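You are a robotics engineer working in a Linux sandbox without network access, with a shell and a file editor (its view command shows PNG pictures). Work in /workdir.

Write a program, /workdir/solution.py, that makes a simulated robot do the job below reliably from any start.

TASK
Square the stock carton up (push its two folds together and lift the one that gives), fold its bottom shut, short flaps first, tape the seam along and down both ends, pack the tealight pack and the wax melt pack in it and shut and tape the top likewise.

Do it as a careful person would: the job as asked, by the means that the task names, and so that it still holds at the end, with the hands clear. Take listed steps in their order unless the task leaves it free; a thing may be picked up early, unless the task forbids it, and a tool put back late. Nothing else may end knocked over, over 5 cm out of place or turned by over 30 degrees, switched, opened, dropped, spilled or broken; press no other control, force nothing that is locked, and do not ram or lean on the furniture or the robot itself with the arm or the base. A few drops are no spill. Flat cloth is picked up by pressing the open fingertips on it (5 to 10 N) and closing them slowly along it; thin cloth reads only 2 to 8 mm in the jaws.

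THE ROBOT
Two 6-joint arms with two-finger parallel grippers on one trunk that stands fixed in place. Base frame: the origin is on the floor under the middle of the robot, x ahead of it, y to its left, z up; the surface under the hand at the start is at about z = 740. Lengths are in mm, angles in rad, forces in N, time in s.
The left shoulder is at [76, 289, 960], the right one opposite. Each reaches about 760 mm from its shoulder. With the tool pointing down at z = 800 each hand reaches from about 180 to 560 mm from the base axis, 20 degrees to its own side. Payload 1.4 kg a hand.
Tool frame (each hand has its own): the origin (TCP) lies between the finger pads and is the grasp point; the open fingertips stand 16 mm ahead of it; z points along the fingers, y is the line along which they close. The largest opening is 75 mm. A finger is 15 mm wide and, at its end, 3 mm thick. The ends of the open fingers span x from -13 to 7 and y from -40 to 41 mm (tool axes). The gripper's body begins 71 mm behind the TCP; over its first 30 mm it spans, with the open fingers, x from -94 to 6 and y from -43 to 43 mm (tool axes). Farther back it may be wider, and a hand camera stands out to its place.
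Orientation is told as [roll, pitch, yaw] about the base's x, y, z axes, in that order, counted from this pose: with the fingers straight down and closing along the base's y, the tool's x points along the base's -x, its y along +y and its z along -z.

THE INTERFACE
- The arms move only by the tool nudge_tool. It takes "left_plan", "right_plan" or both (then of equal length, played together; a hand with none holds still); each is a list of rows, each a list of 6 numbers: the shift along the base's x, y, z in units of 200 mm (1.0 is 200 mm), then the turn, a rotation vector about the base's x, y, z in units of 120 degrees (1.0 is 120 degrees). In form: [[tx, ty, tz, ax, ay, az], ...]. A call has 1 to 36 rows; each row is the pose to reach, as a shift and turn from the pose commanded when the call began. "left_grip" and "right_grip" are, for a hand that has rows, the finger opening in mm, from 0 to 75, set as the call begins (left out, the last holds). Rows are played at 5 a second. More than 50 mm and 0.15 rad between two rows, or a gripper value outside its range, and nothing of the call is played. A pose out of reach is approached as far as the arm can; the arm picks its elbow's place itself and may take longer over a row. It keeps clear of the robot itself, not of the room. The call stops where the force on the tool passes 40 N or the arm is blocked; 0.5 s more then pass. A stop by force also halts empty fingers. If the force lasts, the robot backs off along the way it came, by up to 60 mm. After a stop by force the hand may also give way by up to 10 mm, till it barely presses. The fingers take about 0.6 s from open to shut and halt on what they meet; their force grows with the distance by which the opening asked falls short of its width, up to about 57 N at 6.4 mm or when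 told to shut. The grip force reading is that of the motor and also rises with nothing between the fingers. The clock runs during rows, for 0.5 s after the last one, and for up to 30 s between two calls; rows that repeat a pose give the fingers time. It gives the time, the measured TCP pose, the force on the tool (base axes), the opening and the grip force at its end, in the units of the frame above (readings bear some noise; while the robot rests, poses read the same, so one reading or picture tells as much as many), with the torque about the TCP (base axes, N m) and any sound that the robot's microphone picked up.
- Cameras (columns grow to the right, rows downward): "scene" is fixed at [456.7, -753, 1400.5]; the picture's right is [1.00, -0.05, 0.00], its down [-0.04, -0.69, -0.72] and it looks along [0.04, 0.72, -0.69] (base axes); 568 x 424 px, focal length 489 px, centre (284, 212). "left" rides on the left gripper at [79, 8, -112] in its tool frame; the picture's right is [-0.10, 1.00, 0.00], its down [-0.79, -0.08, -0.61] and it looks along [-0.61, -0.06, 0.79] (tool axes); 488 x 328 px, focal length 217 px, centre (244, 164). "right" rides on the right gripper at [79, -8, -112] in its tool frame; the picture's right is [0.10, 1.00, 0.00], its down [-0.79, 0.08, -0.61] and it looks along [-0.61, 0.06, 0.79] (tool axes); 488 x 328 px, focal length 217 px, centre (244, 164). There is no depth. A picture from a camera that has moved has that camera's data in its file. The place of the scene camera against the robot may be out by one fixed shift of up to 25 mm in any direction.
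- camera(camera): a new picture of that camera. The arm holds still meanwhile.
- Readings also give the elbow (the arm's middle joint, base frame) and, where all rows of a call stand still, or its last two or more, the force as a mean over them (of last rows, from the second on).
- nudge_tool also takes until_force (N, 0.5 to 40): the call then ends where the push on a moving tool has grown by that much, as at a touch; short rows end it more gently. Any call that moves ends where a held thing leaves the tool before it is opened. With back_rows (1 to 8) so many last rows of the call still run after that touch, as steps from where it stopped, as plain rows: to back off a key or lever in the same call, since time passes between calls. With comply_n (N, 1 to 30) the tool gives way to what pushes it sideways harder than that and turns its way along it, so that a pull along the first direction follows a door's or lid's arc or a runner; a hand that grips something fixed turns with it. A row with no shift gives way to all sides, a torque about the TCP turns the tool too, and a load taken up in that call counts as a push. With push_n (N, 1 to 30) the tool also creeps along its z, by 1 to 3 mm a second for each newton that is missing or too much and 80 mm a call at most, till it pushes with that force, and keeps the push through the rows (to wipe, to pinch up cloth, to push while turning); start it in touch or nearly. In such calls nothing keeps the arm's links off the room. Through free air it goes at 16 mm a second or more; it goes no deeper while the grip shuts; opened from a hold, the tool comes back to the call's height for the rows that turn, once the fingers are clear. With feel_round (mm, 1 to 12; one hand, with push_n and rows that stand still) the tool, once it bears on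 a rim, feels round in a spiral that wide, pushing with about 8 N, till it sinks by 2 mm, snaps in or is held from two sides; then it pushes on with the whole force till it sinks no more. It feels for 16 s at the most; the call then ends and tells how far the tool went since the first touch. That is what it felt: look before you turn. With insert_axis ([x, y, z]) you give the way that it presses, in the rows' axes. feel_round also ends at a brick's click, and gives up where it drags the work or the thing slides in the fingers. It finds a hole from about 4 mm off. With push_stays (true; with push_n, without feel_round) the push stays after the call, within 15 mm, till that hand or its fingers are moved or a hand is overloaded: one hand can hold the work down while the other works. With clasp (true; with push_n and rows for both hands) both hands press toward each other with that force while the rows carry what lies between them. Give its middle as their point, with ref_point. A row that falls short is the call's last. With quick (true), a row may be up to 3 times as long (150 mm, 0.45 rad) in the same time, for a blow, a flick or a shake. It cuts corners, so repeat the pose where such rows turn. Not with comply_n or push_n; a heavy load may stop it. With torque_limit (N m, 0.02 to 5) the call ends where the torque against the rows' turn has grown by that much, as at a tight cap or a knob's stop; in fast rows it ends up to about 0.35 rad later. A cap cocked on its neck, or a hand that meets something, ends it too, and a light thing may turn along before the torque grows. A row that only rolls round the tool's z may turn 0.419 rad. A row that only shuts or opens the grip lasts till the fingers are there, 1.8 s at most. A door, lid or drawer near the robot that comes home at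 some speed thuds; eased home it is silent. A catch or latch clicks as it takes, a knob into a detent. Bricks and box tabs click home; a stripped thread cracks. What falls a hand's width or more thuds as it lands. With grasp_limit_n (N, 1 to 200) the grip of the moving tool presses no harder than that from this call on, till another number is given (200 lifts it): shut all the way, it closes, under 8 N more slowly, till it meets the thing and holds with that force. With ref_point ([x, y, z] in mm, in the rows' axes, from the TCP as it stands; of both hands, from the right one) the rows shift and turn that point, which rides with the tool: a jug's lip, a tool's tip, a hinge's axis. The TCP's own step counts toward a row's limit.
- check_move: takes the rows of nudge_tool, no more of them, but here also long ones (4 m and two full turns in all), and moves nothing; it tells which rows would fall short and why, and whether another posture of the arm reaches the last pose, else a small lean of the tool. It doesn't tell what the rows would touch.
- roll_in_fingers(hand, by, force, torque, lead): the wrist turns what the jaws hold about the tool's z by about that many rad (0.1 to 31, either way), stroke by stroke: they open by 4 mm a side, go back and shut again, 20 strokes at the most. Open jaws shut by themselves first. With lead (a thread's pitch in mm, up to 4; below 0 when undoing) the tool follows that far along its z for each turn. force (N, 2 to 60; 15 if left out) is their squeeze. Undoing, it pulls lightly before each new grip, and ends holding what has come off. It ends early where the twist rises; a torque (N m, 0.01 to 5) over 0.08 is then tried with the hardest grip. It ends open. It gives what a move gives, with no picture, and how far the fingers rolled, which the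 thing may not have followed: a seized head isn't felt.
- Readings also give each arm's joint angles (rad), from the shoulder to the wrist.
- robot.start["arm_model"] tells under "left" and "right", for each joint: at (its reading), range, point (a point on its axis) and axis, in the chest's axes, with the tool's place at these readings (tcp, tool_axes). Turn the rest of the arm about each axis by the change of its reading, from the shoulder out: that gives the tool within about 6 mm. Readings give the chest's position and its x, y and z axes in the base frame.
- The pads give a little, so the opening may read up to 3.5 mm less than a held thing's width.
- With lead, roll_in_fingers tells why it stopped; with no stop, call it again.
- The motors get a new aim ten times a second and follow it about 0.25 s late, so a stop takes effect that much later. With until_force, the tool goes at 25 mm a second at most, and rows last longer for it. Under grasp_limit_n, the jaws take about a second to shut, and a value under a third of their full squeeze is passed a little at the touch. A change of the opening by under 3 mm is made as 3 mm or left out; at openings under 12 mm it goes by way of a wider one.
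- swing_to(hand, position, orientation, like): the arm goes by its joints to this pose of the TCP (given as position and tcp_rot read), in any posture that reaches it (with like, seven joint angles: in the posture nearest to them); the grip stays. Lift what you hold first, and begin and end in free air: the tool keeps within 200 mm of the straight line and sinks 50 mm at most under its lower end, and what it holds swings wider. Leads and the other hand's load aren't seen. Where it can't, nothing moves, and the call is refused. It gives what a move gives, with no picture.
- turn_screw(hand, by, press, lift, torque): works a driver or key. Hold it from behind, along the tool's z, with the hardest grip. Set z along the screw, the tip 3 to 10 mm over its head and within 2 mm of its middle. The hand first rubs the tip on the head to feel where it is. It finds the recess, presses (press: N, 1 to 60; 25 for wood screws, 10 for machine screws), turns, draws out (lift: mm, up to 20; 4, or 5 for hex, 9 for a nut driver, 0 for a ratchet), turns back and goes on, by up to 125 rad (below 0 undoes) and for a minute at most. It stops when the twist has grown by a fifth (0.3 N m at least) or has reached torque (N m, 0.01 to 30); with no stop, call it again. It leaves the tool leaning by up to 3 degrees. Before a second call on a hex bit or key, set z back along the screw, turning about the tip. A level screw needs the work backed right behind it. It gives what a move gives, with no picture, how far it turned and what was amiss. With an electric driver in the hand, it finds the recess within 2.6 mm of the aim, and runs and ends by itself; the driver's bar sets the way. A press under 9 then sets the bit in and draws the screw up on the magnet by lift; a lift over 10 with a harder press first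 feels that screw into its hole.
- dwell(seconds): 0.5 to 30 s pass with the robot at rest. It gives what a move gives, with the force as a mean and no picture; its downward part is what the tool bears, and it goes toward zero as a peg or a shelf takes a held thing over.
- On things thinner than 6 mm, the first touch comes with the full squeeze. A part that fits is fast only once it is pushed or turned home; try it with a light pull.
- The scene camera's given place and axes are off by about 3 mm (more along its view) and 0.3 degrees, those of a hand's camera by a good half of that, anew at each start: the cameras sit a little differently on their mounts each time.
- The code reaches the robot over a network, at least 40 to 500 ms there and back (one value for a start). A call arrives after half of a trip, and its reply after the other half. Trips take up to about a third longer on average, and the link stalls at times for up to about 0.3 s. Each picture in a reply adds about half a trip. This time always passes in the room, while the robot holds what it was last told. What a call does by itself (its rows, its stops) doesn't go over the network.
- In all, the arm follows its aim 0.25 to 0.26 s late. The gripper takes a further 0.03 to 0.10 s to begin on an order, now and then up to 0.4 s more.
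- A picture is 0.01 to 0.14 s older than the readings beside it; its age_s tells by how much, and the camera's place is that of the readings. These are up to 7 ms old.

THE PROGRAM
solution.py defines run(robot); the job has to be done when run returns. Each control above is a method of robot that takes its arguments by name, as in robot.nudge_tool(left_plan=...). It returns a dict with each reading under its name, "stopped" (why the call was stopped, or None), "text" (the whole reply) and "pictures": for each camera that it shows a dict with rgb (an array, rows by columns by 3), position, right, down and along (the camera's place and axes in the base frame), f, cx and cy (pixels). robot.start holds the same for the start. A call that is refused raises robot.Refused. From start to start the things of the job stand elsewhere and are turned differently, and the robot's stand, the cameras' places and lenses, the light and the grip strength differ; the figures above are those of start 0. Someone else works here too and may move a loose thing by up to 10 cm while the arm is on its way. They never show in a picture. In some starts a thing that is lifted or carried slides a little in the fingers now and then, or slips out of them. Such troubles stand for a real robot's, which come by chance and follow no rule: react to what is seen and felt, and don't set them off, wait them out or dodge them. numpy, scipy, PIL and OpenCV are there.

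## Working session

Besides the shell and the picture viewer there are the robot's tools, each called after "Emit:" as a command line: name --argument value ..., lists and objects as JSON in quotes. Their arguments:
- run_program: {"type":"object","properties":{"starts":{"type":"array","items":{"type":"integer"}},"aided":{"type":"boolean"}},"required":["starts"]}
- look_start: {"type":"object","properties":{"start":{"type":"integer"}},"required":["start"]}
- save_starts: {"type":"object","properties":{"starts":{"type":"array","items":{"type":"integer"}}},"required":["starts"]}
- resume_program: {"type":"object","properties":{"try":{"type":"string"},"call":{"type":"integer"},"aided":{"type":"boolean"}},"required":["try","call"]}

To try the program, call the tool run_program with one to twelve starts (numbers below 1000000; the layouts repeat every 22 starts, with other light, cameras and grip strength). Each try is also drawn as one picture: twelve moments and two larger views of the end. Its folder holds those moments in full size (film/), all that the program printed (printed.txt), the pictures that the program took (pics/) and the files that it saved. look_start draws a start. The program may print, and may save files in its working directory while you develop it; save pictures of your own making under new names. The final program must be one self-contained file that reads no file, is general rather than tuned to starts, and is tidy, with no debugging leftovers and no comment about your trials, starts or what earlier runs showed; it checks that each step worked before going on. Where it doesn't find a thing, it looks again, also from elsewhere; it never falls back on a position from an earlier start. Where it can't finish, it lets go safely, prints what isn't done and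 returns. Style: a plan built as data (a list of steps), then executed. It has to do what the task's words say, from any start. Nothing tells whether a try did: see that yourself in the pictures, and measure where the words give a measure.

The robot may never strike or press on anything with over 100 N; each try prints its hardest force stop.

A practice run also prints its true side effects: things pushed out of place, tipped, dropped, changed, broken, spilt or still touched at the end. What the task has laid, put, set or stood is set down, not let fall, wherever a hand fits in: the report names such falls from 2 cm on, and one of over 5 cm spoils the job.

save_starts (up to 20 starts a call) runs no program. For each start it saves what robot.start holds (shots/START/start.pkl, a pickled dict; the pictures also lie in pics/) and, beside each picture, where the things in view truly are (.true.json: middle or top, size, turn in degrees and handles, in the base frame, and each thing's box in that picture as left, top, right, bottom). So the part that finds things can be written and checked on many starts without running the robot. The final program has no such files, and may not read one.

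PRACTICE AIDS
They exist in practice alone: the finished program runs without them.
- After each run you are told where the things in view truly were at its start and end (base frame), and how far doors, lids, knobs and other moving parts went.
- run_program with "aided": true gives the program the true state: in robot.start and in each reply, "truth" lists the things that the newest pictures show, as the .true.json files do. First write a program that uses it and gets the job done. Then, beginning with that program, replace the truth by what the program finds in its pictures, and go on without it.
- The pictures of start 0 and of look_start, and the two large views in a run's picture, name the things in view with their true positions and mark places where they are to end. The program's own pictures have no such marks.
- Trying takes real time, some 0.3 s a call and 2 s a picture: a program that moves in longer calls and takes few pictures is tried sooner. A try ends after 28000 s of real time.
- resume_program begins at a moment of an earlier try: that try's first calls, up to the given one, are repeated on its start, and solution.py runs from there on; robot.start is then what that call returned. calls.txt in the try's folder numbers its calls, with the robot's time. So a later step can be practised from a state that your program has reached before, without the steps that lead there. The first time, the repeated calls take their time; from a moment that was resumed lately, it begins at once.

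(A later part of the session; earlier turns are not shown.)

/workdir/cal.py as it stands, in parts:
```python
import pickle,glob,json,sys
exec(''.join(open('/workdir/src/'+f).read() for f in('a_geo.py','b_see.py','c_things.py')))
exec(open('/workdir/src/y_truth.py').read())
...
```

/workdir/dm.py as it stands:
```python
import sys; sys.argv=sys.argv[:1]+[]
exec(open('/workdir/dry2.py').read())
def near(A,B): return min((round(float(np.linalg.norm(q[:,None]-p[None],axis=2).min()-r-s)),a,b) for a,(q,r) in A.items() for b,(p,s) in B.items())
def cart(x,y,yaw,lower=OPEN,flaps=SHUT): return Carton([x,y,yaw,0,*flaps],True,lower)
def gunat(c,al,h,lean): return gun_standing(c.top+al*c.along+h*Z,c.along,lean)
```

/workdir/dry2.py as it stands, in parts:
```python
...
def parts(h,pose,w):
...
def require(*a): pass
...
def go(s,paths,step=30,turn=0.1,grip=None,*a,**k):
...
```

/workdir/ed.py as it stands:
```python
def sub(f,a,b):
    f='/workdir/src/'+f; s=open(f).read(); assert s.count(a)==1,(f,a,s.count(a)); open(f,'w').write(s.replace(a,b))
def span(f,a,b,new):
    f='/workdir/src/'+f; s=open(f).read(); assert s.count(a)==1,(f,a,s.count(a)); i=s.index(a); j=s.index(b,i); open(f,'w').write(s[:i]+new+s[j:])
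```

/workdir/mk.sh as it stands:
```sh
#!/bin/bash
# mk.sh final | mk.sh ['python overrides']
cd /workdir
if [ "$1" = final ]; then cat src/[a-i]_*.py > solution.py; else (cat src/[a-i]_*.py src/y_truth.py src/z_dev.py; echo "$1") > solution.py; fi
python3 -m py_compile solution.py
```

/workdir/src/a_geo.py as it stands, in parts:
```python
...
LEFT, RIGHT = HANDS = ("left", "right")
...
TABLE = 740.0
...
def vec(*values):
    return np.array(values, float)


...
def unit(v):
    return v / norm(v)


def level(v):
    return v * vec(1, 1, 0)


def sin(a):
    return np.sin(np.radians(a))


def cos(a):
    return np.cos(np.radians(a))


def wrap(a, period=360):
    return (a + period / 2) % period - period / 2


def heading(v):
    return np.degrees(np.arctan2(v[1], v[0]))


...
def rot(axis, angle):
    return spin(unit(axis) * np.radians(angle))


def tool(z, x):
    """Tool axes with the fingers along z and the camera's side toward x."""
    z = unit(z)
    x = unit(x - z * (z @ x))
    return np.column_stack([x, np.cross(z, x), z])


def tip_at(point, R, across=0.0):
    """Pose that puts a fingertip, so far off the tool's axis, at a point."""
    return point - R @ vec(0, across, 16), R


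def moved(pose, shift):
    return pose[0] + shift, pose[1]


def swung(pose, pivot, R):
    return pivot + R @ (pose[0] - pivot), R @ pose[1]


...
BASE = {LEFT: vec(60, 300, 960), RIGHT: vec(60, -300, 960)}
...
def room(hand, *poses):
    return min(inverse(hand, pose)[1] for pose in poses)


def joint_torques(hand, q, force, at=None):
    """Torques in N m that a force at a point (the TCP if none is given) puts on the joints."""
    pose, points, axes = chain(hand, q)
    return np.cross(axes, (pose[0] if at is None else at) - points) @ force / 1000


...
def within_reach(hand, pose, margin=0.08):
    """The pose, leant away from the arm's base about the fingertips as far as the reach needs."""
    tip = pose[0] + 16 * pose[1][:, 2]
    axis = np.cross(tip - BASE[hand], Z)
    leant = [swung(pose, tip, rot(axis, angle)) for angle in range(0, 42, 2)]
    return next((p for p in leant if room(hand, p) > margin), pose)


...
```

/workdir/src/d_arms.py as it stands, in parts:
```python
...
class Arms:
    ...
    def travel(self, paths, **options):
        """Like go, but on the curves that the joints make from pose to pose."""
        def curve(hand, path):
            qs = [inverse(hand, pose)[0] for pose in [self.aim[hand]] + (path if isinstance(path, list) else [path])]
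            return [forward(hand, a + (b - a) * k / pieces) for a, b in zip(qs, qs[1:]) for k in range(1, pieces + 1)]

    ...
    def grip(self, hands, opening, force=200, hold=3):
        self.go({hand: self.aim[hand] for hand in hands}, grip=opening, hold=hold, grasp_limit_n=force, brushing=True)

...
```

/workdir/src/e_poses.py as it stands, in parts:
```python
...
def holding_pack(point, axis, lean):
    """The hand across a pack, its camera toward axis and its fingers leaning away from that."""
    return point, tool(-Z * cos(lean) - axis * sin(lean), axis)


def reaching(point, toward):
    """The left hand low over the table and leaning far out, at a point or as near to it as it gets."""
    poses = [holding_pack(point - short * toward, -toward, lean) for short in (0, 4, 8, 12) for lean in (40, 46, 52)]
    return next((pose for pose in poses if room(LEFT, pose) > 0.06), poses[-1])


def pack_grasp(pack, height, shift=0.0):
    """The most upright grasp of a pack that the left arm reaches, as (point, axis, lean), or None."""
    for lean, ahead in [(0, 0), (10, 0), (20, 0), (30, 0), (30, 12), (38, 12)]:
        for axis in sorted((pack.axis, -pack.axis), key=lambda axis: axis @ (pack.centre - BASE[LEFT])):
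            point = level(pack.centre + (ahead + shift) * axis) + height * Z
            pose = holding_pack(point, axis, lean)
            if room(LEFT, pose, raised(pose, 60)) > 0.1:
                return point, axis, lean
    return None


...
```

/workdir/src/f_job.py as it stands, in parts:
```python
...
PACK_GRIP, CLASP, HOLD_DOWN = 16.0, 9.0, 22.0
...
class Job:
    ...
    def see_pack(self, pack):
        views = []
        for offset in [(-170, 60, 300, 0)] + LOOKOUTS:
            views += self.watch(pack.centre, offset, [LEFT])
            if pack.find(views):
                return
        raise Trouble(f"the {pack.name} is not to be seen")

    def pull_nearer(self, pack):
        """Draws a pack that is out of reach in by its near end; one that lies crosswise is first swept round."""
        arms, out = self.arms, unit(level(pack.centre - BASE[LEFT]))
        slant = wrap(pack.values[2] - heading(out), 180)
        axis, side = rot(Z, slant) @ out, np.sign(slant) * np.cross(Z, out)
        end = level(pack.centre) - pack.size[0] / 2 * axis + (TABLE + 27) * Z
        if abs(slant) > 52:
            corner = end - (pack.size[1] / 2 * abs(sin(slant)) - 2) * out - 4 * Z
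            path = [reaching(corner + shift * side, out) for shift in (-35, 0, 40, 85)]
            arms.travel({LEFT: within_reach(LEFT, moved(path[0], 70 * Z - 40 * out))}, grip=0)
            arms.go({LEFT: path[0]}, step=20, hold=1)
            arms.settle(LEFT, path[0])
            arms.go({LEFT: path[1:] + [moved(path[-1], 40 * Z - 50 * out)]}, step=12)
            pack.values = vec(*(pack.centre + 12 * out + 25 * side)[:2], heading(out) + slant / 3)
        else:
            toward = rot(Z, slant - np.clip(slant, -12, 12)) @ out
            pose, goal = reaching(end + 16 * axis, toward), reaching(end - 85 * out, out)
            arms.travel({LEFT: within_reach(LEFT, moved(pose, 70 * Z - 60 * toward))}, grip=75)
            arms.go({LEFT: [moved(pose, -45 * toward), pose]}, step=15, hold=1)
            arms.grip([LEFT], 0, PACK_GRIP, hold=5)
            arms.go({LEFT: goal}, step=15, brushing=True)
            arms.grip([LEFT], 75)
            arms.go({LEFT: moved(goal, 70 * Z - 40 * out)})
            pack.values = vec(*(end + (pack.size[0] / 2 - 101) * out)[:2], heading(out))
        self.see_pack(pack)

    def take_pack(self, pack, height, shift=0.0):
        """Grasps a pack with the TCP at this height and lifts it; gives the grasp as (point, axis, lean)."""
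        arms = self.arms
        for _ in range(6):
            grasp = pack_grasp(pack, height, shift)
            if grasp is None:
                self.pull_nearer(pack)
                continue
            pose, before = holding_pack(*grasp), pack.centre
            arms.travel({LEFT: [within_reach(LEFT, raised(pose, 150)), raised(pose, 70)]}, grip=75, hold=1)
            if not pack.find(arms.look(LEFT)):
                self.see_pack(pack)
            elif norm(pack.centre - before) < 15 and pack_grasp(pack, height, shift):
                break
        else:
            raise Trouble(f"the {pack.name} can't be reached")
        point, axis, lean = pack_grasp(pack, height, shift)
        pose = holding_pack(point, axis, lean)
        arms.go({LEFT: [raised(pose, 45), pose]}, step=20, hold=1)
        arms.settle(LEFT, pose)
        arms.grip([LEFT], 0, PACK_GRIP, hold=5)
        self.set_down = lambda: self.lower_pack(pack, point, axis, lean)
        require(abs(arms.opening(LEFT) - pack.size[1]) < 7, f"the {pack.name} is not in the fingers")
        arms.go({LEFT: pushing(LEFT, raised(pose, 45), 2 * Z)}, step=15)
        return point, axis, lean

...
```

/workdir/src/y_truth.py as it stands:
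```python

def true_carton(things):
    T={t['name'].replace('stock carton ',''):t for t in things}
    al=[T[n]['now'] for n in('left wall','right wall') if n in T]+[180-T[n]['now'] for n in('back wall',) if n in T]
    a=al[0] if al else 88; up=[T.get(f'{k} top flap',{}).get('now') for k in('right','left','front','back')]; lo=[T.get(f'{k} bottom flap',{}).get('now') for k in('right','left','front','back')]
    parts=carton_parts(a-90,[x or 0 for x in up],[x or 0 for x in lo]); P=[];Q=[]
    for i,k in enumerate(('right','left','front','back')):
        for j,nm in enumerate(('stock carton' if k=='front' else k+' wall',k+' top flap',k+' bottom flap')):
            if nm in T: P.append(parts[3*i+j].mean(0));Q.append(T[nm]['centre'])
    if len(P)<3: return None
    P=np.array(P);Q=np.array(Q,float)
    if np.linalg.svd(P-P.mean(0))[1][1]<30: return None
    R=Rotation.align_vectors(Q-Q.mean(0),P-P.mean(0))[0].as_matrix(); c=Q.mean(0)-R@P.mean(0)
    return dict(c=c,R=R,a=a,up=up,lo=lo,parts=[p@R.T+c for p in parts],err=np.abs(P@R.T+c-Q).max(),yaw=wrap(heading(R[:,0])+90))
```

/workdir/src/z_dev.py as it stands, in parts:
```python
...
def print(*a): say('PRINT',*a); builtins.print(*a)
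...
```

```bash
cd /workdir && for s in 4 14; do grep -E 'pull_nearer|wax|cal ' runs/059_start$s/out.txt | cut -c1-200 | head -24; echo; done; grep -E 'pull_nearer|wax' runs/059_start3/out.txt | cut -c1-200
```

```text
 wax melt pack #7 q0.99 (743,146,-96) TRUE (741,151,758) 85.0 tilt 0
 cal {'left': array([ 0.2, -0.2, -0.1, -1.9,  0.1, -1.3,  1.2, -0.6,  0.3]), 'right': array([-0.5, -0.1, -0. , -0.9, -1.2, -0. ,  1.1,  1.1,  0.4])} edge 394.0
  . pull_nearer:916 c26 t52 |L(699,241,837) e(2,-2,4) F(5,-0,0) w0.0/37 
  . pull_nearer:917 c27 t54 |L(735,233,761) e(-1,-2,-2) F(-12,2,1) w0.0/37 
  . pull_nearer:918 c28 t55 |L(736,234,762) e(-1,-2,-3) F(-3,-1,1) w0.0/37 
  . pull_nearer:919 c29 t59 |L(661,128,801) e(-0,-1,-2) F(9,-1,-2) w0.0/37 
 wax melt pack #10 q0.97 (770,85,-70) TRUE (757,87,758) 110.0 tilt 0
  . pull_nearer:916 c32 t62 |L(698,184,833) e(-1,1,-0) F(2,-0,2) w0.0/37 
  . pull_nearer:917 c33 t64 |L(736,171,763) e(-2,-0,-0) F(-14,3,2) w0.0/37 
  . pull_nearer:919 c34 t68 |L(659,71,802) e(0,1,-1) F(12,-4,-3) w0.0/37 
 wax melt pack #11 q0.00 (775,58,-35) TRUE (770,51,758) 129.0 tilt 0
 wax melt pack #12 q0.97 (782,42,-52) TRUE (770,51,758) 129.0 tilt 0
  . pull_nearer:924 c39 t76 |L(703,112,834) e(-4,-2,-3) F(2,0,2) w75.0/0 
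  !! reach pull_nearer:925 left -0.42 [[0.25, 1.58, 0.24, 0.46, 1.22, -0.29]]
  . pull_nearer:925 c40 t77 |L(710,101,764) e(0,0,0) F(1,-1,0) w75.0/0 stopped in row 7 (left hand): the force on the tool passed its limit at 40 N (the readings are from after the stop); the commande

 wax melt pack #7 q0.98 (727,180,-123) TRUE (739,185,758) 57.0 tilt 0
 cal {'left': array([ 0.2,  0.2,  0.2,  2.8,  0.9,  1.2,  0.8, -0.6,  0.1]), 'right': array([ 0.3,  0.3,  0.7,  3.2,  0.2, -1.5,  0.6,  1.7,  1.2])} edge 322.0
  . pull_nearer:916 c26 t62 |L(635,118,833) e(1,0,0) F(-13,4,0) w0.0/44 
  . pull_nearer:917 c27 t65 |L(673,109,763) e(-1,-2,0) F(-8,2,1) w0.0/44 
  . pull_nearer:919 c28 t69 |L(646,239,802) e(-0,2,-1) F(11,-1,-2) w0.0/44 
 wax melt pack #10 q1.00 (766,221,36) TRUE (771,222,758) 37.0 tilt 0
  . pull_nearer:924 c31 t74 |L(674,173,835) e(-1,-1,-2) F(-4,3,3) w75.0/0 
  !! reach pull_nearer:925 left -0.04 [[0.25, 1.58, 0.24, 0.53, 2.08, 0.45]]
  . pull_nearer:925 c32 t77 |L(721,197,762) e(-9,-1,-5) F(-4,-1,8) w74.9/0 
  !! reach pull_nearer:926 left -0.04 [[0.25, 1.58, 0.24, 0.53, 2.08, 0.45]]
  . pull_nearer:926 c33 t84 |L(722,197,762) e(-8,-1,-5) F(-2,-1,7) w0.0/15 
  . pull_nearer:927 c34 t87 |L(643,203,764) e(-1,1,-3) F(2,-0,-1) w0.0/15 
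  . pull_nearer:928 c35 t89 |L(643,203,763) e(-1,0,-4) F(7,-1,-2) w74.7/0 
  . pull_nearer:929 c36 t90 |L(603,208,836) e(-0,1,-1) F(8,-1,-2) w74.7/0 
 wax melt pack #11 q1.00 (785,215,52) TRUE (787,214,758) 53.0 tilt 0
  . pull_nearer:916 c39 t95 |L(692,149,831) e(1,-1,-2) F(7,-2,1) w0.0/45 
  . pull_nearer:917 c40 t98 |L(731,146,761) e(-0,1,-2) F(-13,2,2) w0.0/44 
  . pull_nearer:919 c41 t102 |L(694,272,802) e(-1,1,-1) F(11,-0,-3) w0.0/44 
 wax melt pack #12 q0.93 (833,259,27) TRUE (821,256,758) 28.0 tilt 0
  . pull_nearer:924 c44 t109 |L(734,224,829) e(-2,-1,-7) F(11,-1,-0) w74.7/0 
  !! reach pull_nearer:925 left -0.47 [[0.14, 1.58, 0.24, 0.45, 1.89, 0.26]]
  . pull_nearer:925 c45 t112 |L(739,237,762) e(-54,-4,-5) F(-2,-2,9) w74.5/0 
  !! reach pull_nearer:926 left -0.47 [[0.14, 1.58, 0.24, 0.45, 1.89, 0.26]]
  . pull_nearer:926 c46 t119 |L(743,243,762) e(-51,2,-5) F(0,-2,8) w0.4/2 

 wax melt pack #7 q0.96 (638,89,-67) TRUE (650,89,758) -68.0 tilt 0
  . pull_nearer:924 c26 t55 |L(594,170,836) e(1,2,-1) F(-5,1,-0) w75.0/0 
  . pull_nearer:925 c27 t57 |L(627,119,766) e(-1,0,-1) F(-10,2,2) w75.0/0 
  . pull_nearer:926 c28 t60 |L(628,119,767) e(0,0,-0) F(-1,1,2) w54.9/14 
  . pull_nearer:927 c29 t62 |L(543,163,766) e(1,-0,-1) F(7,-1,-0) w53.3/13 
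  . pull_nearer:928 c30 t64 |L(540,163,765) e(-1,0,-2) F(4,-1,-2) w75.0/0 
  . pull_nearer:929 c31 t66 |L(502,175,833) e(-2,-1,-4) F(8,-2,-2) w75.0/0 
 wax melt pack #10 q1.00 (582,152,-21) TRUE (587,151,758) -21.0 tilt 0
 wax melt pack #11 q0.99 (582,150,-21) TRUE (587,151,758) -21.0 tilt 0
 wax melt pack #12 q1.00 (397,328,-0) TRUE (408,325,758) 0.0 tilt 0
```

```bash
cd /workdir && cat > /tmp/pk.py <<'E'
exec(open('/workdir/dm.py').read())
for lean in (55,60,65):
  for roll in (90,70,110):
    o=[]
    for yaw in (15,25,35,45,-15,-25,-35,-45):
        f=rot(Z,yaw)@X; n=np.sign(yaw)*np.cross(Z,f); z=f*sin(lean)-Z*cos(lean); R=tool(z,n); R=rot(z,np.sign(yaw)*(90-roll))@R
        r=max([r for r in range(560,800,2) if room(LEFT,tip_at(vec(60+r,300,757),R))>0.05] or [0]); P=parts(LEFT,tip_at(vec(60+r,300,757),R),0)
        o.append(r)
    print(lean,roll,o,{k:round(q[:,2].min()-s-740) for k,(q,s) in P.items()})
E
python3 /tmp/pk.py
```

```text
55 90 [714, 692, 664, 630, 714, 692, 664, 630] {'fing': 22, 'tip': 15, 'body': 32, 'rod': 81, 'cam': 70, 'wrist': 57, 'motor': 84, 'fore': 153}
55 70 [722, 698, 670, 636, 722, 698, 670, 636] {'fing': 17, 'tip': 13, 'body': 7, 'rod': 81, 'cam': 95, 'wrist': 45, 'motor': 71, 'fore': 141}
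55 110 [708, 686, 662, 630, 708, 686, 662, 630] {'fing': 23, 'tip': 13, 'body': 32, 'rod': 58, 'cam': 47, 'wrist': 70, 'motor': 96, 'fore': 165}
60 90 [722, 700, 672, 638, 722, 700, 672, 638] {'fing': 20, 'tip': 14, 'body': 23, 'rod': 71, 'cam': 60, 'wrist': 48, 'motor': 70, 'fore': 136}
60 70 [728, 706, 678, 642, 728, 706, 678, 642] {'fing': 15, 'tip': 12, 'body': -2, 'rod': 71, 'cam': 86, 'wrist': 35, 'motor': 57, 'fore': 123}
60 110 [718, 698, 670, 638, 718, 698, 670, 638] {'fing': 21, 'tip': 13, 'body': 24, 'rod': 46, 'cam': 35, 'wrist': 61, 'motor': 83, 'fore': 148}
65 90 [730, 708, 680, 646, 730, 708, 680, 646] {'fing': 18, 'tip': 14, 'body': 15, 'rod': 60, 'cam': 49, 'wrist': 38, 'motor': 56, 'fore': 116}
65 70 [734, 712, 682, 648, 734, 712, 682, 648] {'fing': 7, 'tip': 12, 'body': -12, 'rod': 60, 'cam': 76, 'wrist': 25, 'motor': 42, 'fore': 103}
65 110 [728, 706, 680, 646, 728, 706, 680, 646] {'fing': 19, 'tip': 13, 'body': 15, 'rod': 34, 'cam': 23, 'wrist': 52, 'motor': 70, 'fore': 129}
```

```bash
cd /workdir && python3 - <<'E'
from ed import *
span('e_poses.py','def reaching(','def pack_grasp(','''def reaching(point, toward):
    """The left hand low over the table, leaning as far out as it must to get to a point; or None."""
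    return first_in_reach(LEFT, [holding_pack(point - short * toward, -toward, lean)
                                 for short in (0, 5, 10) for lean in (40, 46, 52)])


def hooking(point, out, side):
    """The left hand's shut fingers laid flat as a rake that faces to a side and, as far as they can, back; or None."""
    def rake(short, slant):
        ahead, face = out * cos(slant) + side * sin(slant), side * cos(slant) - out * sin(slant)
        return tip_at(point - short * out, tool(ahead * sin(64) - Z * cos(64), face))

    return first_in_reach(LEFT, [rake(short, slant) for short in range(0, 40, 6) for slant in range(45, 11, -3)])


''')
sub('a_geo.py','''def joint_torques(''','''def first_in_reach(hand, poses, margin=0.06):
    return next((pose for pose in poses if room(hand, pose) > margin), None)


def joint_torques(''')
sub('a_geo.py','''    leant = [swung(pose, tip, rot(axis, angle)) for angle in range(0, 42, 2)]
    return next((p for p in leant if room(hand, p) > margin), pose)''','''    return first_in_reach(hand, (swung(pose, tip, rot(axis, angle)) for angle in range(0, 42, 2)), margin) or pose''')
span('f_job.py','    def pull_nearer(self, pack):','    def take_pack(','''    def pull_nearer(self, pack):
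        """Draws a pack that is out of reach in by its near end, or rakes it in if it lies crosswise."""
        arms, out = self.arms, unit(level(pack.centre - BASE[LEFT]))
        slant = wrap(pack.values[2] - heading(out), 180)
        axis, side = rot(Z, slant) @ out, np.copysign(1, slant) * np.cross(Z, out)
        end = level(pack.centre) - pack.size[0] / 2 * axis + (TABLE + 27) * Z
        toward = rot(Z, slant - np.clip(slant, -12, 12)) @ out
        pose, goal = reaching(end + 16 * axis, toward), reaching(end - 85 * out, out)
        if pose and goal:
            arms.travel({LEFT: within_reach(LEFT, moved(pose, 70 * Z - 60 * toward))}, grip=75)
            arms.go({LEFT: [moved(pose, -45 * toward), pose]}, step=15, hold=1)
            arms.grip([LEFT], 0, PACK_GRIP, hold=5)
            arms.go({LEFT: goal}, step=15, brushing=True)
            arms.grip([LEFT], 75)
            arms.go({LEFT: moved(goal, 70 * Z - 40 * out)})
            pack.values = vec(*(end + (pack.size[0] / 2 - 101) * out)[:2], heading(out))
        else:
            corner = end + pack.size[1] / 2 * (abs(sin(slant)) * out - cos(slant) * side) + 12 * out - 10 * Z
            path = [hooking(corner + a * side - b * out, out, side)
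                    for a, b in ((-28, 0), (5, 0), (35, 16), (60, 40), (80, 66), (95, 92))]
            require(all(path), f"the {pack.name} is out of reach")
            arms.travel({LEFT: moved(path[0], 70 * Z - 20 * out)}, grip=0)
            arms.go({LEFT: path[0]}, step=20, hold=1)
            arms.go({LEFT: path[1:] + [moved(path[-1], 60 * Z - 15 * side)]}, step=12)
            pack.values = pack.values + 70 * level(side - out)
        self.see_pack(pack)

''')
E
LAST=1 GAP=45 python3 dry2.py 4 14 3 12 0 2 2>&1 | cut -c1-200; ./mk.sh 'ATTEMPTS=1;LAST=1'
```

```text
(no output)
```

Emit:
run_program --starts '[4,14]' --aided true

```text
start 4: the program ran to its end; ended at 113 s after 53 calls; force stops 0; side effects: none; picture: runs/060_start4/film.png
truly, at the start (base frame, mm): stock carton middle [501.0, -134.0, 742.0], turned -87.0 degrees; tealight pack middle [589.0, 176.0, 760.0], turned -163.0 degrees; stock carton inside top [457.0, -137.0, 823.0], turned -87.0 degrees; wax melt pack middle [741.0, 151.0, 758.0], turned 85.0 degrees; stock carton back bottom flap middle [419.0, -299.0, 751.0], turned to 0.0 degrees (shut 90.0, open 0.0); stock carton back wall middle [510.0, -294.0, 751.0], turned to 178.0 degrees (shut 90.0, open 0.0)
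truly, at the end (base frame, mm): stock carton middle [482.0, -143.0, 742.0], turned -83.0 degrees; tealight pack middle [461.0, 420.0, 760.0], turned -180.0 degrees; stock carton inside top [438.0, -149.0, 823.0], turned -83.0 degrees; wax melt pack middle [657.0, -102.0, 758.0], turned 68.0 degrees; stock carton back bottom flap middle [412.0, -314.0, 751.0], turned to 0.0 degrees (shut 90.0, open 0.0); stock carton front bottom flap middle [392.0, -155.0, 742.0], turned to 0.0 degrees (shut 90.0, open 0.0); stock carton back wall middle [503.0, -302.0, 751.0], turned to 178.0 degrees (shut 90.0, open 0.0); stock carton left bottom flap middle [392.0, -125.0, 748.0], turned to 0.0 degrees (shut 90.0, open 0.0); stock carton left wall middle [479.0, -114.0, 748.0], turned to 2.0 degrees (shut 90.0, open 0.0); stock carton back top flap middle [593.0, -290.0, 751.0], turned to 0.0 degrees (shut 90.0, open 0.0); stock carton front top flap middle [573.0, -132.0, 742.0], turned to 0.0 degrees (shut 90.0, open 0.0); stock carton left top flap middle [565.0, -102.0, 748.0], turned to 0.0 degrees (shut 90.0, open 0.0); blue tape gun middle [602.0, -491.0, 769.0], turned 10.0 degrees
truly, parts that move: stock carton back bottom flap turns from 90 (shut) to 0 (open) degrees: 0 at the start, 0 to 0 on the way, 0 at the end; stock carton back wall turns from 90 (shut) to 0 (open) degrees: 178 at the start, 178 to 178 on the way, 178 at the end; stock carton back top flap turns from 90 (shut) to 0 (open) degrees: 0 at the start, 0 to 0 on the way, 0 at the end; stock carton front bottom flap turns from 90 (shut) to 0 (open) degrees: 0 at the start, 0 to 0 on the way, 0 at the end; stock carton left bottom flap turns from 90 (shut) to 0 (open) degrees: 0 at the start, 0 to 0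 on the way, 0 at the end; stock carton left wall turns from 90 (shut) to 0 (open) degrees: 2 at the start, 2 to 2 on the way, 2 at the end; stock carton left top flap turns from 90 (shut) to 0 (open) degrees: 0 at the start, 0 to 0 on the way, 0 at the end; stock carton right bottom flap turns from 90 (shut) to 0 (open) degrees: -0 at the start, -0 to -0 on the way, -0 at the end
Could not set the packs aside: the wax melt pack is out of reach
Not done: set the packs aside

start 14: the program ran to its end; ended at 113 s after 49 calls; force stops 0; side effects: none; picture: runs/060_start14/film.png
truly, at the start (base frame, mm): stock carton middle [525.0, -159.0, 742.0], turned -107.0 degrees; tealight pack middle [582.0, 51.0, 760.0], turned 149.0 degrees; stock carton inside top [483.0, -146.0, 823.0], turned -107.0 degrees; wax melt pack middle [739.0, 185.0, 758.0], turned 57.0 degrees; stock carton right bottom flap middle [386.0, -314.0, 745.0], turned to -0.0 degrees (shut 90.0, open 0.0); stock carton back bottom flap middle [391.0, -285.0, 751.0], turned to 0.0 degrees (shut 90.0, open 0.0); stock carton back wall middle [478.0, -312.0, 751.0], turned to 178.0 degrees (shut 90.0, open 0.0); blue tape gun middle [552.0, -541.0, 769.0], turned 10.0 degrees; stock carton back top flap middle [565.0, -339.0, 751.0], turned to 0.0 degrees (shut 90.0, open 0.0)
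truly, at the end (base frame, mm): stock carton middle [525.0, -159.0, 742.0], turned -107.0 degrees; tealight pack middle [416.0, 418.0, 760.0], turned -179.0 degrees; stock carton inside top [483.0, -146.0, 823.0], turned -107.0 degrees; wax melt pack middle [414.0, 328.0, 758.0], turned 0.0 degrees; stock carton back bottom flap middle [391.0, -285.0, 751.0], turned to 0.0 degrees (shut 90.0, open 0.0); stock carton back wall middle [478.0, -312.0, 751.0], turned to 178.0 degrees (shut 90.0, open 0.0); stock carton front bottom flap middle [438.0, -132.0, 742.0], turned to 0.0 degrees (shut 90.0, open 0.0); stock carton back top flap middle [565.0, -339.0, 751.0], turned to 0.0 degrees (shut 90.0, open 0.0); stock carton left bottom flap middle [451.0, -104.0, 748.0], turned to 0.0 degrees (shut 90.0, open 0.0); stock carton left wall middle [534.0, -130.0, 748.0], turned to 2.0 degrees (shut 90.0, open 0.0); stock carton front top flap middle [613.0, -186.0, 742.0], turned to 0.0 degrees (shut 90.0, open 0.0); stock carton left top flap middle [618.0, -156.0, 748.0], turned to 0.0 degrees (shut 90.0, open 0.0); blue tape gun middle [552.0, -541.0, 769.0], turned 10.0 degrees
truly, parts that move: stock carton right bottom flap turns from 90 (shut) to 0 (open) degrees: -0 at the start, -0 to -0 on the way, -0 at the end; stock carton back bottom flap turns from 90 (shut) to 0 (open) degrees: 0 at the start, 0 to 0 on the way, 0 at the end; stock carton back wall turns from 90 (shut) to 0 (open) degrees: 178 at the start, 178 to 178 on the way, 178 at the end; stock carton back top flap turns from 90 (shut) to 0 (open) degrees: 0 at the start, 0 to 0 on the way, 0 at the end; stock carton front bottom flap turns from 90 (shut) to 0 (open) degrees: 0 at the start, 0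 to 0 on the way, 0 at the end; stock carton left bottom flap turns from 90 (shut) to 0 (open) degrees: 0 at the start, 0 to 0 on the way, 0 at the end; stock carton left wall turns from 90 (shut) to 0 (open) degrees: 2 at the start, 2 to 2 on the way, 2 at the end; stock carton front top flap turns from 90 (shut) to 0 (open) degrees: 0 at the start, 0 to 0 on the way, 0 at the end
```

```bash
cd /workdir && for s in 4 14; do grep -E 'pull_nearer|wax' runs/060_start$s/out.txt | cut -c1-170 | head -20; echo; done
```

```text
 wax melt pack #7 q0.95 (743,145,-96) TRUE (741,151,758) 85.0 tilt 0
  . pull_nearer:940 c26 t52 |L(739,231,832) e(-1,-1,-2) F(-14,-1,3) w0.0/37 
  . pull_nearer:941 c27 t54 |L(758,225,762) e(-3,-4,-2) F(-11,-0,4) w0.0/37 
  . pull_nearer:942 c28 t58 |L(675,144,825) e(-1,0,1) F(14,0,-3) w0.0/36 
 wax melt pack #10 q1.00 (737,78,-98) TRUE (724,82,758) 83.0 tilt 0
  . pull_nearer:940 c31 t66 |L(729,168,829) e(-1,1,-5) F(-7,-1,4) w0.0/37 
  . pull_nearer:941 c32 t67 |L(748,161,764) e(-1,0,0) F(-14,1,5) w0.0/37 
  . pull_nearer:942 c33 t72 |L(661,84,821) e(-2,1,-3) F(-10,-0,0) w0.0/37 
 wax melt pack #11 q1.00 (713,15,73) TRUE (703,22,758) 74.0 tilt 0
  . pull_nearer:940 c36 t79 |L(718,103,834) e(0,1,-0) F(6,-1,1) w0.0/37 
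  . pull_nearer:941 c37 t80 |L(733,94,763) e(-2,1,-1) F(-11,1,4) w0.0/36 
  . pull_nearer:942 c38 t85 |L(640,24,820) e(-2,-0,-4) F(-5,0,-1) w0.0/37 
 wax melt pack #12 q1.00 (683,-49,67) TRUE (671,-46,758) 67.0 tilt 0
  . pull_nearer:940 c41 t92 |L(689,40,831) e(-2,1,-3) F(-6,1,3) w0.0/37 
  . pull_nearer:941 c42 t93 |L(707,30,762) e(-2,1,-2) F(-12,2,4) w0.0/37 
  . pull_nearer:942 c43 t98 |L(611,-33,818) e(-2,0,-6) F(-10,2,-0) w0.0/37 
 wax melt pack #13 q0.97 (672,-108,68) TRUE (657,-102,758) 68.0 tilt 0
PRINT Could not set the packs aside: the wax melt pack is out of reach

 wax melt pack #7 q0.98 (727,181,57) TRUE (739,185,758) 57.0 tilt 0
  . pull_nearer:940 c26 t62 |L(700,97,835) e(2,-1,1) F(-12,7,4) w0.0/44 
  . pull_nearer:941 c27 t64 |L(718,92,765) e(-0,-2,1) F(-4,1,2) w0.0/45 
  . pull_nearer:942 c28 t70 |L(647,210,821) e(-2,-0,-3) F(5,-2,-5) w0.0/44 
 wax melt pack #10 q1.00 (726,265,12) TRUE (728,262,758) 12.0 tilt 0
  . pull_nearer:928 c31 t75 |L(636,258,834) e(1,-1,-3) F(7,0,-1) w75.0/0 
  . pull_nearer:929 c32 t78 |L(695,258,767) e(0,-1,0) F(-14,1,0) w75.0/0 
  . pull_nearer:930 c33 t82 |L(696,258,766) e(0,-1,-1) F(0,-0,1) w54.6/12 
  . pull_nearer:931 c34 t84 |L(595,258,765) e(0,-2,-2) F(8,-1,-3) w53.4/13 
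  . pull_nearer:932 c35 t86 |L(595,257,766) e(-0,-2,-1) F(6,-1,-2) w75.0/0 
  . pull_nearer:933 c36 t88 |L(554,261,835) e(-1,-1,-2) F(6,-0,-2) w75.0/0 
 wax melt pack #11 q1.00 (622,260,-2) TRUE (630,258,758) -1.0 tilt 0
 wax melt pack #12 q1.00 (622,257,-2) TRUE (630,258,758) -1.0 tilt 0
 wax melt pack #13 q1.00 (404,330,-0) TRUE (414,328,758) 0.0 tilt 0
```

```bash
cd /workdir && python3 - <<'E'
from ed import *
span('e_poses.py','def hooking(','def pack_grasp(','''def raking(point, turn):
    """The left hand's shut fingers laid flat, facing left (turn 1) or right (-1) and, as far as they can, back; or None."""
    out = unit(level(point - BASE[LEFT]))

    def rake(short, slant):
        ahead = rot(Z, turn * slant) @ out
        return tip_at(point - short * out, tool(ahead * sin(64) - Z * cos(64), turn * np.cross(Z, ahead)))

    return first_in_reach(LEFT, [rake(short, slant) for short in range(0, 40, 5) for slant in range(45, 14, -2)])


''')
span('f_job.py','    def pull_nearer(self, pack):','    def take_pack(','''    def pull_nearer(self, pack):
        """Draws a pack that is out of reach in by its near end; one that lies crosswise is raked in on a curve."""
        arms, out = self.arms, unit(level(pack.centre - BASE[LEFT]))
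        slant = wrap(pack.values[2] - heading(out), 180)
        axis, toward = rot(Z, slant) @ out, rot(Z, slant - np.clip(slant, -12, 12)) @ out
        end = level(pack.centre) - pack.size[0] / 2 * axis + (TABLE + 27) * Z
        pose, goal = reaching(end + 16 * axis, toward), reaching(end - 85 * out, out)
        if pose and goal:
            arms.travel({LEFT: within_reach(LEFT, moved(pose, 70 * Z - 60 * toward))}, grip=75)
            arms.go({LEFT: [moved(pose, -45 * toward), pose]}, step=15, hold=1)
            arms.grip([LEFT], 0, PACK_GRIP, hold=5)
            arms.go({LEFT: goal}, step=15, brushing=True)
            arms.grip([LEFT], 75)
            arms.go({LEFT: moved(goal, 70 * Z - 40 * out)})
            pack.values = vec(*(end + (pack.size[0] / 2 - 101) * out)[:2], heading(out))
        else:
            turn = -1 if -70 < slant < 0 else 1
            axis = axis * np.copysign(turn, slant)
            corner = level(pack.centre) - pack.size[0] / 2 * axis + pack.size[1] / 2 * turn * np.cross(axis, Z)
            path = [raking(corner + 15 * out - 25 * turn * np.cross(Z, out) + (TABLE + 17) * Z, turn)]
            require(path[0], f"the {pack.name} is out of reach")
            path.append(moved(path[0], 25 * turn * np.cross(Z, out)))
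            for _ in range(7):
                p, R = path[-1]
                path.append(raking(p + 16 * R[:, 2] + 24 * R[:, 0], turn) or path[-1])
            arms.travel({LEFT: moved(path[0], 70 * Z - 20 * out)}, grip=0)
            arms.go({LEFT: path[0]}, step=20, hold=1)
            arms.go({LEFT: path[1:] + [moved(path[-1], 60 * Z - 15 * path[-1][1][:, 0])]}, step=12)
            pack.values = pack.values + level(path[-1][0] - path[1][0])
        self.see_pack(pack)

''')
E
LAST=1 GAP=45 python3 dry2.py 4 14 2>&1 | cut -c1-200; ./mk.sh 'ATTEMPTS=1;LAST=1'
```

```text
4  1 pull_nearer:arms.go({LEFT: path[1:] + [moved(path[-1], 60 * Z - 15 * pat {'l reachspan': 3}
```

```bash
cd /workdir && python3 - <<'E'
from ed import *
sub('f_job.py','axis = axis * np.copysign(turn, slant)','axis = axis * turn * np.copysign(1, slant)')
E
LAST=1 GAP=45 python3 dry2.py 4 14 2>&1 | cut -c1-200; ./mk.sh 'ATTEMPTS=2;TRUST_TAPE=False'
```

```text
4  1 pull_nearer:arms.go({LEFT: path[1:] + [moved(path[-1], 60 * Z - 15 * pat {'l reachspan': 3}
```

Emit:
run_program --starts '[4,9]' --aided true

```text
start 4: the program ran to its end; ended at 534 s after 297 calls; force stops 0; side effects: none; picture: runs/061_start4/film.png
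truly, at the start (base frame, mm): stock carton middle [501.0, -134.0, 742.0], turned -87.0 degrees; tealight pack middle [589.0, 176.0, 760.0], turned -163.0 degrees; stock carton inside top [457.0, -137.0, 823.0], turned -87.0 degrees; wax melt pack middle [741.0, 151.0, 758.0], turned 85.0 degrees; stock carton back bottom flap middle [419.0, -299.0, 751.0], turned to 0.0 degrees (shut 90.0, open 0.0); stock carton back wall middle [510.0, -294.0, 751.0], turned to 178.0 degrees (shut 90.0, open 0.0)
truly, at the end (base frame, mm): stock carton middle [437.0, -144.0, 871.0], turned -33.0 degrees; tealight pack middle [462.0, 421.0, 760.0], turned -180.0 degrees; stock carton inside top [482.0, -76.0, 916.0], turned -33.0 degrees; wax melt pack middle [466.0, 330.0, 758.0], turned 0.0 degrees; stock carton front bottom flap middle [459.0, -110.0, 922.0], turned to 90.3 degrees (shut 90.0, open 0.0); stock carton left bottom flap middle [424.0, -40.0, 917.0], turned to 92.0 degrees (shut 90.0, open 0.0); stock carton front top flap middle [438.0, -144.0, 780.0], turned to 0.8 degrees (shut 90.0, open 0.0); stock carton right bottom flap middle [545.0, -115.0, 914.0], turned to 96.6 degrees (shut 90.0, open 0.0); stock carton left wall middle [391.0, -17.0, 871.0], turned to 87.6 degrees (shut 90.0, open 0.0); stock carton back bottom flap middle [509.0, -45.0, 922.0], turned to 90.4 degrees (shut 90.0, open 0.0); stock carton right wall middle [578.0, -138.0, 871.0], turned to 87.6 degrees (shut 90.0, open 0.0); stock carton left top flap middle [391.0, -17.0, 784.0], turned to 0.7 degrees (shut 90.0, open 0.0); stock carton right top flap middle [578.0, -138.0, 784.0], turned to 0.8 degrees (shut 90.0, open 0.0); stock carton back wall middle [532.0, -11.0, 871.0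], turned to 92.4 degrees (shut 90.0, open 0.0); stock carton back top flap middle [531.0, -11.0, 780.0], turned to 1.6 degrees (shut 90.0, open 0.0); blue tape gun middle [598.0, -495.0, 769.0], turned 10.0 degrees
truly, parts that move: stock carton back bottom flap turns from 90 (shut) to 0 (open) degrees: 0 at the start, 0 to 90.5 on the way, 90.4 at the end; stock carton back wall turns from 90 (shut) to 0 (open) degrees: 178 at the start, 45 to 178 on the way, 92.4 at the end; stock carton back top flap turns from 90 (shut) to 0 (open) degrees: 0 at the start, 0 to 16.1 on the way, 1.6 at the end; stock carton front bottom flap turns from 90 (shut) to 0 (open) degrees: 0 at the start, -1.5 to 90.4 on the way, 90.3 at the end; stock carton left bottom flap turns from 90 (shut) to 0 (open) degrees: 0 at the start, -1.4 to 155.7 on the way, 92 at the end; stock carton left wall turns from 90 (shut) to 0 (open) degrees: 2 at the start, 2 to 135 on the way, 87.6 at the end; stock carton left top flap turns from 90 (shut) to 0 (open) degrees: 0 at the start, 0 to 3.5 on the way, 0.7 at the end; stock carton right bottom flap turns from 90 (shut) to 0 (open) degrees: -0 at the start, -1.9 to 159.7 on the way, 96.6 at the end
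Could not fold the bottom's long flaps: the long flaps are not folded in
Could not tape the bottom: the tape doesn't hold the seam and both ends
Could not tape the bottom: the long flaps don't carry the fingers
Not done: tape the bottom; lay the carton on its side; stand it on its bottom; spread the top's short flaps; pack the tealight pack; pack the wax melt pack; fold the top's short flaps; fold the top's long flaps; tape the top; put the tape gun back

start 9: the program ran to its end; ended at 294 s after 164 calls; force stops 0; side effects: none; picture: runs/061_start9/film.png
truly, at the start (base frame, mm): stock carton middle [473.0, -70.0, 742.0], turned -90.0 degrees; tealight pack middle [422.0, 255.0, 760.0], turned 95.0 degrees; stock carton inside top [428.0, -70.0, 823.0], turned -90.0 degrees; wax melt pack middle [617.0, 223.0, 758.0], turned -167.0 degrees; blue tape gun middle [502.0, -491.0, 769.0], turned 10.0 degrees; stock carton back bottom flap middle [382.0, -230.0, 751.0], turned to 0.0 degrees (shut 90.0, open 0.0); stock carton back wall middle [473.0, -230.0, 751.0], turned to 178.0 degrees (shut 90.0, open 0.0); stock carton back top flap middle [564.0, -230.0, 751.0], turned to 0.0 degrees (shut 90.0, open 0.0)
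truly, at the end (base frame, mm): stock carton middle [486.0, -71.0, 871.0], turned -110.0 degrees; tealight pack middle [391.0, 411.0, 760.0], turned -180.0 degrees; wax melt pack middle [388.0, 321.0, 758.0], turned 180.0 degrees; stock carton right wall middle [524.0, -207.0, 871.0], turned to 87.6 degrees (shut 90.0, open 0.0); stock carton right bottom flap middle [539.0, -169.0, 912.0], turned to 98.1 degrees (shut 90.0, open 0.0); stock carton front bottom flap middle [495.0, -74.0, 962.0], turned to 12.6 degrees (shut 90.0, open 0.0); stock carton right top flap middle [524.0, -207.0, 784.0], turned to -0.0 degrees (shut 90.0, open 0.0); stock carton back bottom flap middle [610.0, -122.0, 949.0], turned to 48.3 degrees (shut 90.0, open 0.0); blue tape gun middle [500.0, -493.0, 769.0], turned 9.0 degrees; stock carton front top flap middle [485.0, -71.0, 780.0], turned to -0.9 degrees (shut 90.0, open 0.0); stock carton back wall middle [638.0, -132.0, 871.0], turned to 92.4 degrees (shut 90.0, open 0.0); stock carton left bottom flap middle [585.0, -34.0, 917.0], turned to 92.2 degrees (shut 90.0, open 0.0); stock carton left wall middle [600.0, 4.0, 871.0], turned to 87.6 degrees (shut 90.0, open 0.0)
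truly, parts that move: stock carton back bottom flap turns from 90 (shut) to 0 (open) degrees: 0 at the start, 0 to 90.5 on the way, 48.3 at the end; stock carton back wall turns from 90 (shut) to 0 (open) degrees: 178 at the start, 45 to 178 on the way, 92.4 at the end; stock carton back top flap turns from 90 (shut) to 0 (open) degrees: 0 at the start, -0.4 to 18.4 on the way, 6.5 at the end; stock carton left bottom flap turns from 90 (shut) to 0 (open) degrees: 0 at the start, -2.4 to 160.7 on the way, 92.2 at the end; stock carton left wall turns from 90 (shut) to 0 (open) degrees: 2 at the start, 2 to 135 on the way, 87.6 at the end; stock carton front bottom flap turns from 90 (shut) to 0 (open) degrees: 0 at the start, -0.6 to 30.1 on the way, 12.6 at the end; stock carton left top flap turns from 90 (shut) to 0 (open) degrees: 0 at the start, 0 to 2.7 on the way, 1.1 at the end; stock carton front top flap turns from 90 (shut) to 0 (open) degrees: 0 at the start, -10.1 to 2.2 on the way, -0.9 at the end
Could not fold the bottom's long flaps: the long flaps are not folded in
Could not fold the bottom's long flaps: the long flaps are not folded in
Not done: fold the bottom's long flaps; tape the bottom; lay the carton on its side; stand it on its bottom; spread the top's short flaps; pack the tealight pack; pack the wax melt pack; fold the top's short flaps; fold the top's long flaps; tape the top; put the tape gun back
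```

```bash
cd /workdir && for s in 9 4; do awk '/== 6/,/== 8/' runs/061_start$s/out.txt | grep -E 'fold_long|carton #|==|PRINT' | cut -c1-200 | head -26; echo; done
```

```text
== 6 fold the bottom's short flaps call 92 t170 real 138 cpu 14
 carton #31 conf q0.92 (432,-68,871) yaw 1 skew -1 (1,-1,2,-2) TRUE (432,-73,871) yaw 2 up (-0,-0,-100) a 88 top -0/1/1/-0 bot -0/1/0/0
 carton #33 see_ q0.94 (430,-62,871) yaw 1 skew 2 (92,91,3,0) TRUE (429,-68,871) yaw 1 up (0,0,-100) a 88 top -0/1/1/1 bot 105/104/-1/0
== 7 fold the bottom's long flaps call 121 t218 real 179 cpu 14
  . fold_long_flaps:1317 c122 t222 |L(316,-65,1041) e(-1,5,-2) F(3,-2,2) w0.0/42 |R(529,-83,1043) e(0,1,0) F(-7,-0,-3) w0.0/39 box(429,-68)1 a88 105/104/-1/0 
 carton #35 conf q0.87 (432,-62,871) yaw 1 skew 3 (92,91,2,1) TRUE (429,-68,871) yaw 1 up (0,0,-100) a 88 top -0/1/1/1 bot 105/104/-1/0
  . fold_long_flaps:1319 c125 t223 |L(318,-67,994) e(-4,3,-3) F(0,-2,4) w0.0/42 |R(524,-85,999) e(0,-1,1) F(-1,1,2) w0.0/40 box(428,-68)1 a88 104/104/-1/1 
  . fold_long_flaps:1321 c126 t228 |L(360,-25,865) e(-1,5,-3) F(0,0,1) w0.0/41 |R(443,-95,911) e(7,10,18) F(-2,1,6) w0.0/40 box(512,-86)-17 a89 103/92/2/74 
  . fold_long_flaps:1322 c127 t231 |L(348,-65,1044) e(-2,4,0) F(-2,2,-4) w0.0/41 |R(494,-85,1046) e(-1,0,2) F(8,1,4) w0.0/39 box(511,-85)-17 a89 98/92/2/37 
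 carton #37 see_ q0.91 (513,-79,871) yaw -17 skew 1 (91,91,3,37) TRUE (511,-85,871) yaw -17 up (-0,0,-100) a 89 top -0/1/-1/2 bot 98/92/2/37
PRINT Could not fold the bottom's long flaps: the long flaps are not folded in
 carton #39 see_ q0.91 (510,-77,871) yaw -17 skew 2 (92,91,4,37) TRUE (511,-85,871) yaw -17 up (-0,0,-100) a 89 top -0/1/-1/2 bot 98/92/2/37
== 7 fold the bottom's long flaps call 137 t244 real 198 cpu 15
  . fold_long_flaps:1317 c138 t248 |L(400,-45,1041) e(-2,4,-2) F(8,-4,3) w0.0/44 |R(534,-110,1038) e(-0,0,-1) F(-1,-1,1) w0.0/44 box(511,-85)-17 a89 98/92/2/37 
 carton #41 conf q0.83 (514,-78,871) yaw -17 skew 0 (90,91,5,38) TRUE (511,-85,871) yaw -17 up (-0,0,-100) a 89 top -0/1/-1/2 bot 98/92/2/37
  . fold_long_flaps:1319 c141 t250 |L(403,-48,994) e(-4,3,-4) F(2,0,3) w0.0/43 |R(581,-124,958) e(1,1,1) F(-11,-0,-3) w0.0/43 box(511,-85)-17 a89 98/92/2/37 
  . fold_long_flaps:1321 c142 t255 |L(465,-70,938) e(17,-27,69) F(-3,1,14) w0.0/43 |R(530,-115,931) e(33,11,49) F(2,-0,12) w0.0/42 box(545,-96)-16 a88 98/92/30/90 
  . fold_long_flaps:1322 c143 t258 |L(429,-55,1042) e(-3,4,-1) F(-1,1,-4) w0.0/43 |R(565,-119,1045) e(1,-0,1) F(9,1,4) w0.0/43 box(562,-102)-20 a88 98/92/13/48 
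 carton #43 see_ q0.84 (563,-95,871) yaw -20 skew 2 (91,87,30,49) TRUE (562,-102,871) yaw -20 up (-0,0,-100) a 88 top -0/1/-1/6 bot 98/92/13/48
PRINT Could not fold the bottom's long flaps: the long flaps are not folded in
 carton #45 see_ q0.92 (563,-94,871) yaw -20 skew 4 (92,87,15,49) TRUE (562,-102,871) yaw -20 up (-0,0,-100) a 88 top -0/1/-1/6 bot 98/92/13/48
PRINT Not done: fold the bottom's long flaps; tape the bottom; lay the carton on its side; stand it on its bottom; spread the top's short flaps; pack the tealight pack; pack the wax melt pack; fold th
== end call 164 real 236

== 6 fold the bottom's short flaps call 129 t230 real 170 cpu 15
 carton #42 conf q0.85 (463,-67,871) yaw -1 skew -2 (2,4,-3,2) TRUE (458,-64,869) yaw 0 up (3,0,-100) a 89 top -0/1/1/0 bot -1/1/0/0
 carton #44 see_ q0.83 (460,-68,871) yaw 3 skew 2 (92,91,-6,3) TRUE (453,-68,869) yaw 3 up (3,-0,-100) a 88 top 1/1/0/1 bot 104/103/-2/0
== 7 fold the bottom's long flaps call 158 t277 real 216 cpu 15
  . fold_long_flaps:1317 c159 t280 |L(346,-79,1042) e(-1,1,-0) F(3,-2,0) w0.0/42 |R(557,-89,1047) e(-2,-2,4) F(2,0,0) w0.0/38 box(453,-68)3 a88 104/103/-2/0 
 carton #46 conf q0.92 (461,-70,871) yaw 3 skew 3 (93,91,-3,2) TRUE (453,-68,869) yaw 3 up (3,-0,-100) a 88 top 1/1/0/1 bot 104/103/-2/0
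  . fold_long_flaps:1319 c162 t282 |L(356,-78,996) e(3,2,-1) F(2,-1,2) w0.0/41 |R(553,-90,1002) e(-1,-2,4) F(-7,-0,-2) w0.0/37 box(453,-68)3 a88 104/103/-2/0 
  . fold_long_flaps:1321 c163 t287 |L(412,-80,947) e(22,-41,83) F(-6,3,19) w0.0/41 |R(468,-100,931) e(-1,10,40) F(2,-1,14) w0.0/37 box(488,-74)0 a89 97/92/25/72 
  . fold_long_flaps:1322 c164 t289 |L(381,-78,1044) e(0,1,1) F(0,2,-3) w0.0/42 |R(526,-89,1048) e(1,-1,4) F(4,-1,2) w0.0/37 box(508,-76)-3 a89 97/92/10/38 
 carton #48 see_ q0.81 (516,-72,871) yaw -3 skew 2 (89,83,26,42) TRUE (509,-76,871) yaw -3 up (-0,0,-100) a 89 top 1/1/-2/3 bot 97/92/10/38
PRINT Could not fold the bottom's long flaps: the long flaps are not folded in
 carton #50 see_ q0.94 (514,-74,871) yaw -4 skew 1 (89,83,12,38) TRUE (509,-76,871) yaw -3 up (-0,0,-100) a 89 top 1/1/-2/3 bot 97/92/10/38
== 7 fold the bottom's long flaps call 174 t303 real 236 cpu 16
  . fold_long_flaps:1317 c175 t307 |L(417,-75,1047) e(-1,0,2) F(6,-3,3) w0.0/41 |R(541,-99,1041) e(-2,1,3) F(-5,-2,-0) w0.0/42 box(509,-76)-3 a89 97/92/10/38 
 carton #52 conf q0.98 (517,-76,871) yaw -4 skew 0 (88,83,12,39) TRUE (509,-76,871) yaw -3 up (-0,0,-100) a 89 top 1/1/-2/3 bot 97/92/10/38
  . fold_long_flaps:1319 c178 t309 |L(415,-76,1004) e(-1,-1,5) F(3,-2,3) w0.0/42 |R(593,-105,961) e(-0,-1,3) F(-10,-0,-2) w0.0/41 box(509,-76)-3 a89 97/92/10/38 
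  . fold_long_flaps:1321 c179 t314 |L(477,-78,935) e(32,-33,73) F(-1,1,12) w0.0/42 |R(540,-107,936) e(23,12,51) F(-1,-1,11) w0.0/42 box(499,-76)-3 a88 97/92/90/90 
  . fold_long_flaps:1322 c180 t316 |L(435,-76,1044) e(2,-0,1) F(-0,2,-4) w0.0/42 |R(577,-104,1044) e(-0,-1,0) F(0,-1,-1) w0.0/42 box(505,-80)-2 a88 97/92/48/47 
 carton #54 see_ q0.91 (512,-79,871) yaw -3 skew 3 (79,87,45,47) TRUE (505,-80,871) yaw -2 up (0,0,-100) a 88 top 1/1/-0/2 bot 97/92/48/47
== 8 tape the bottom call 183 t321 real 249 cpu 17
```

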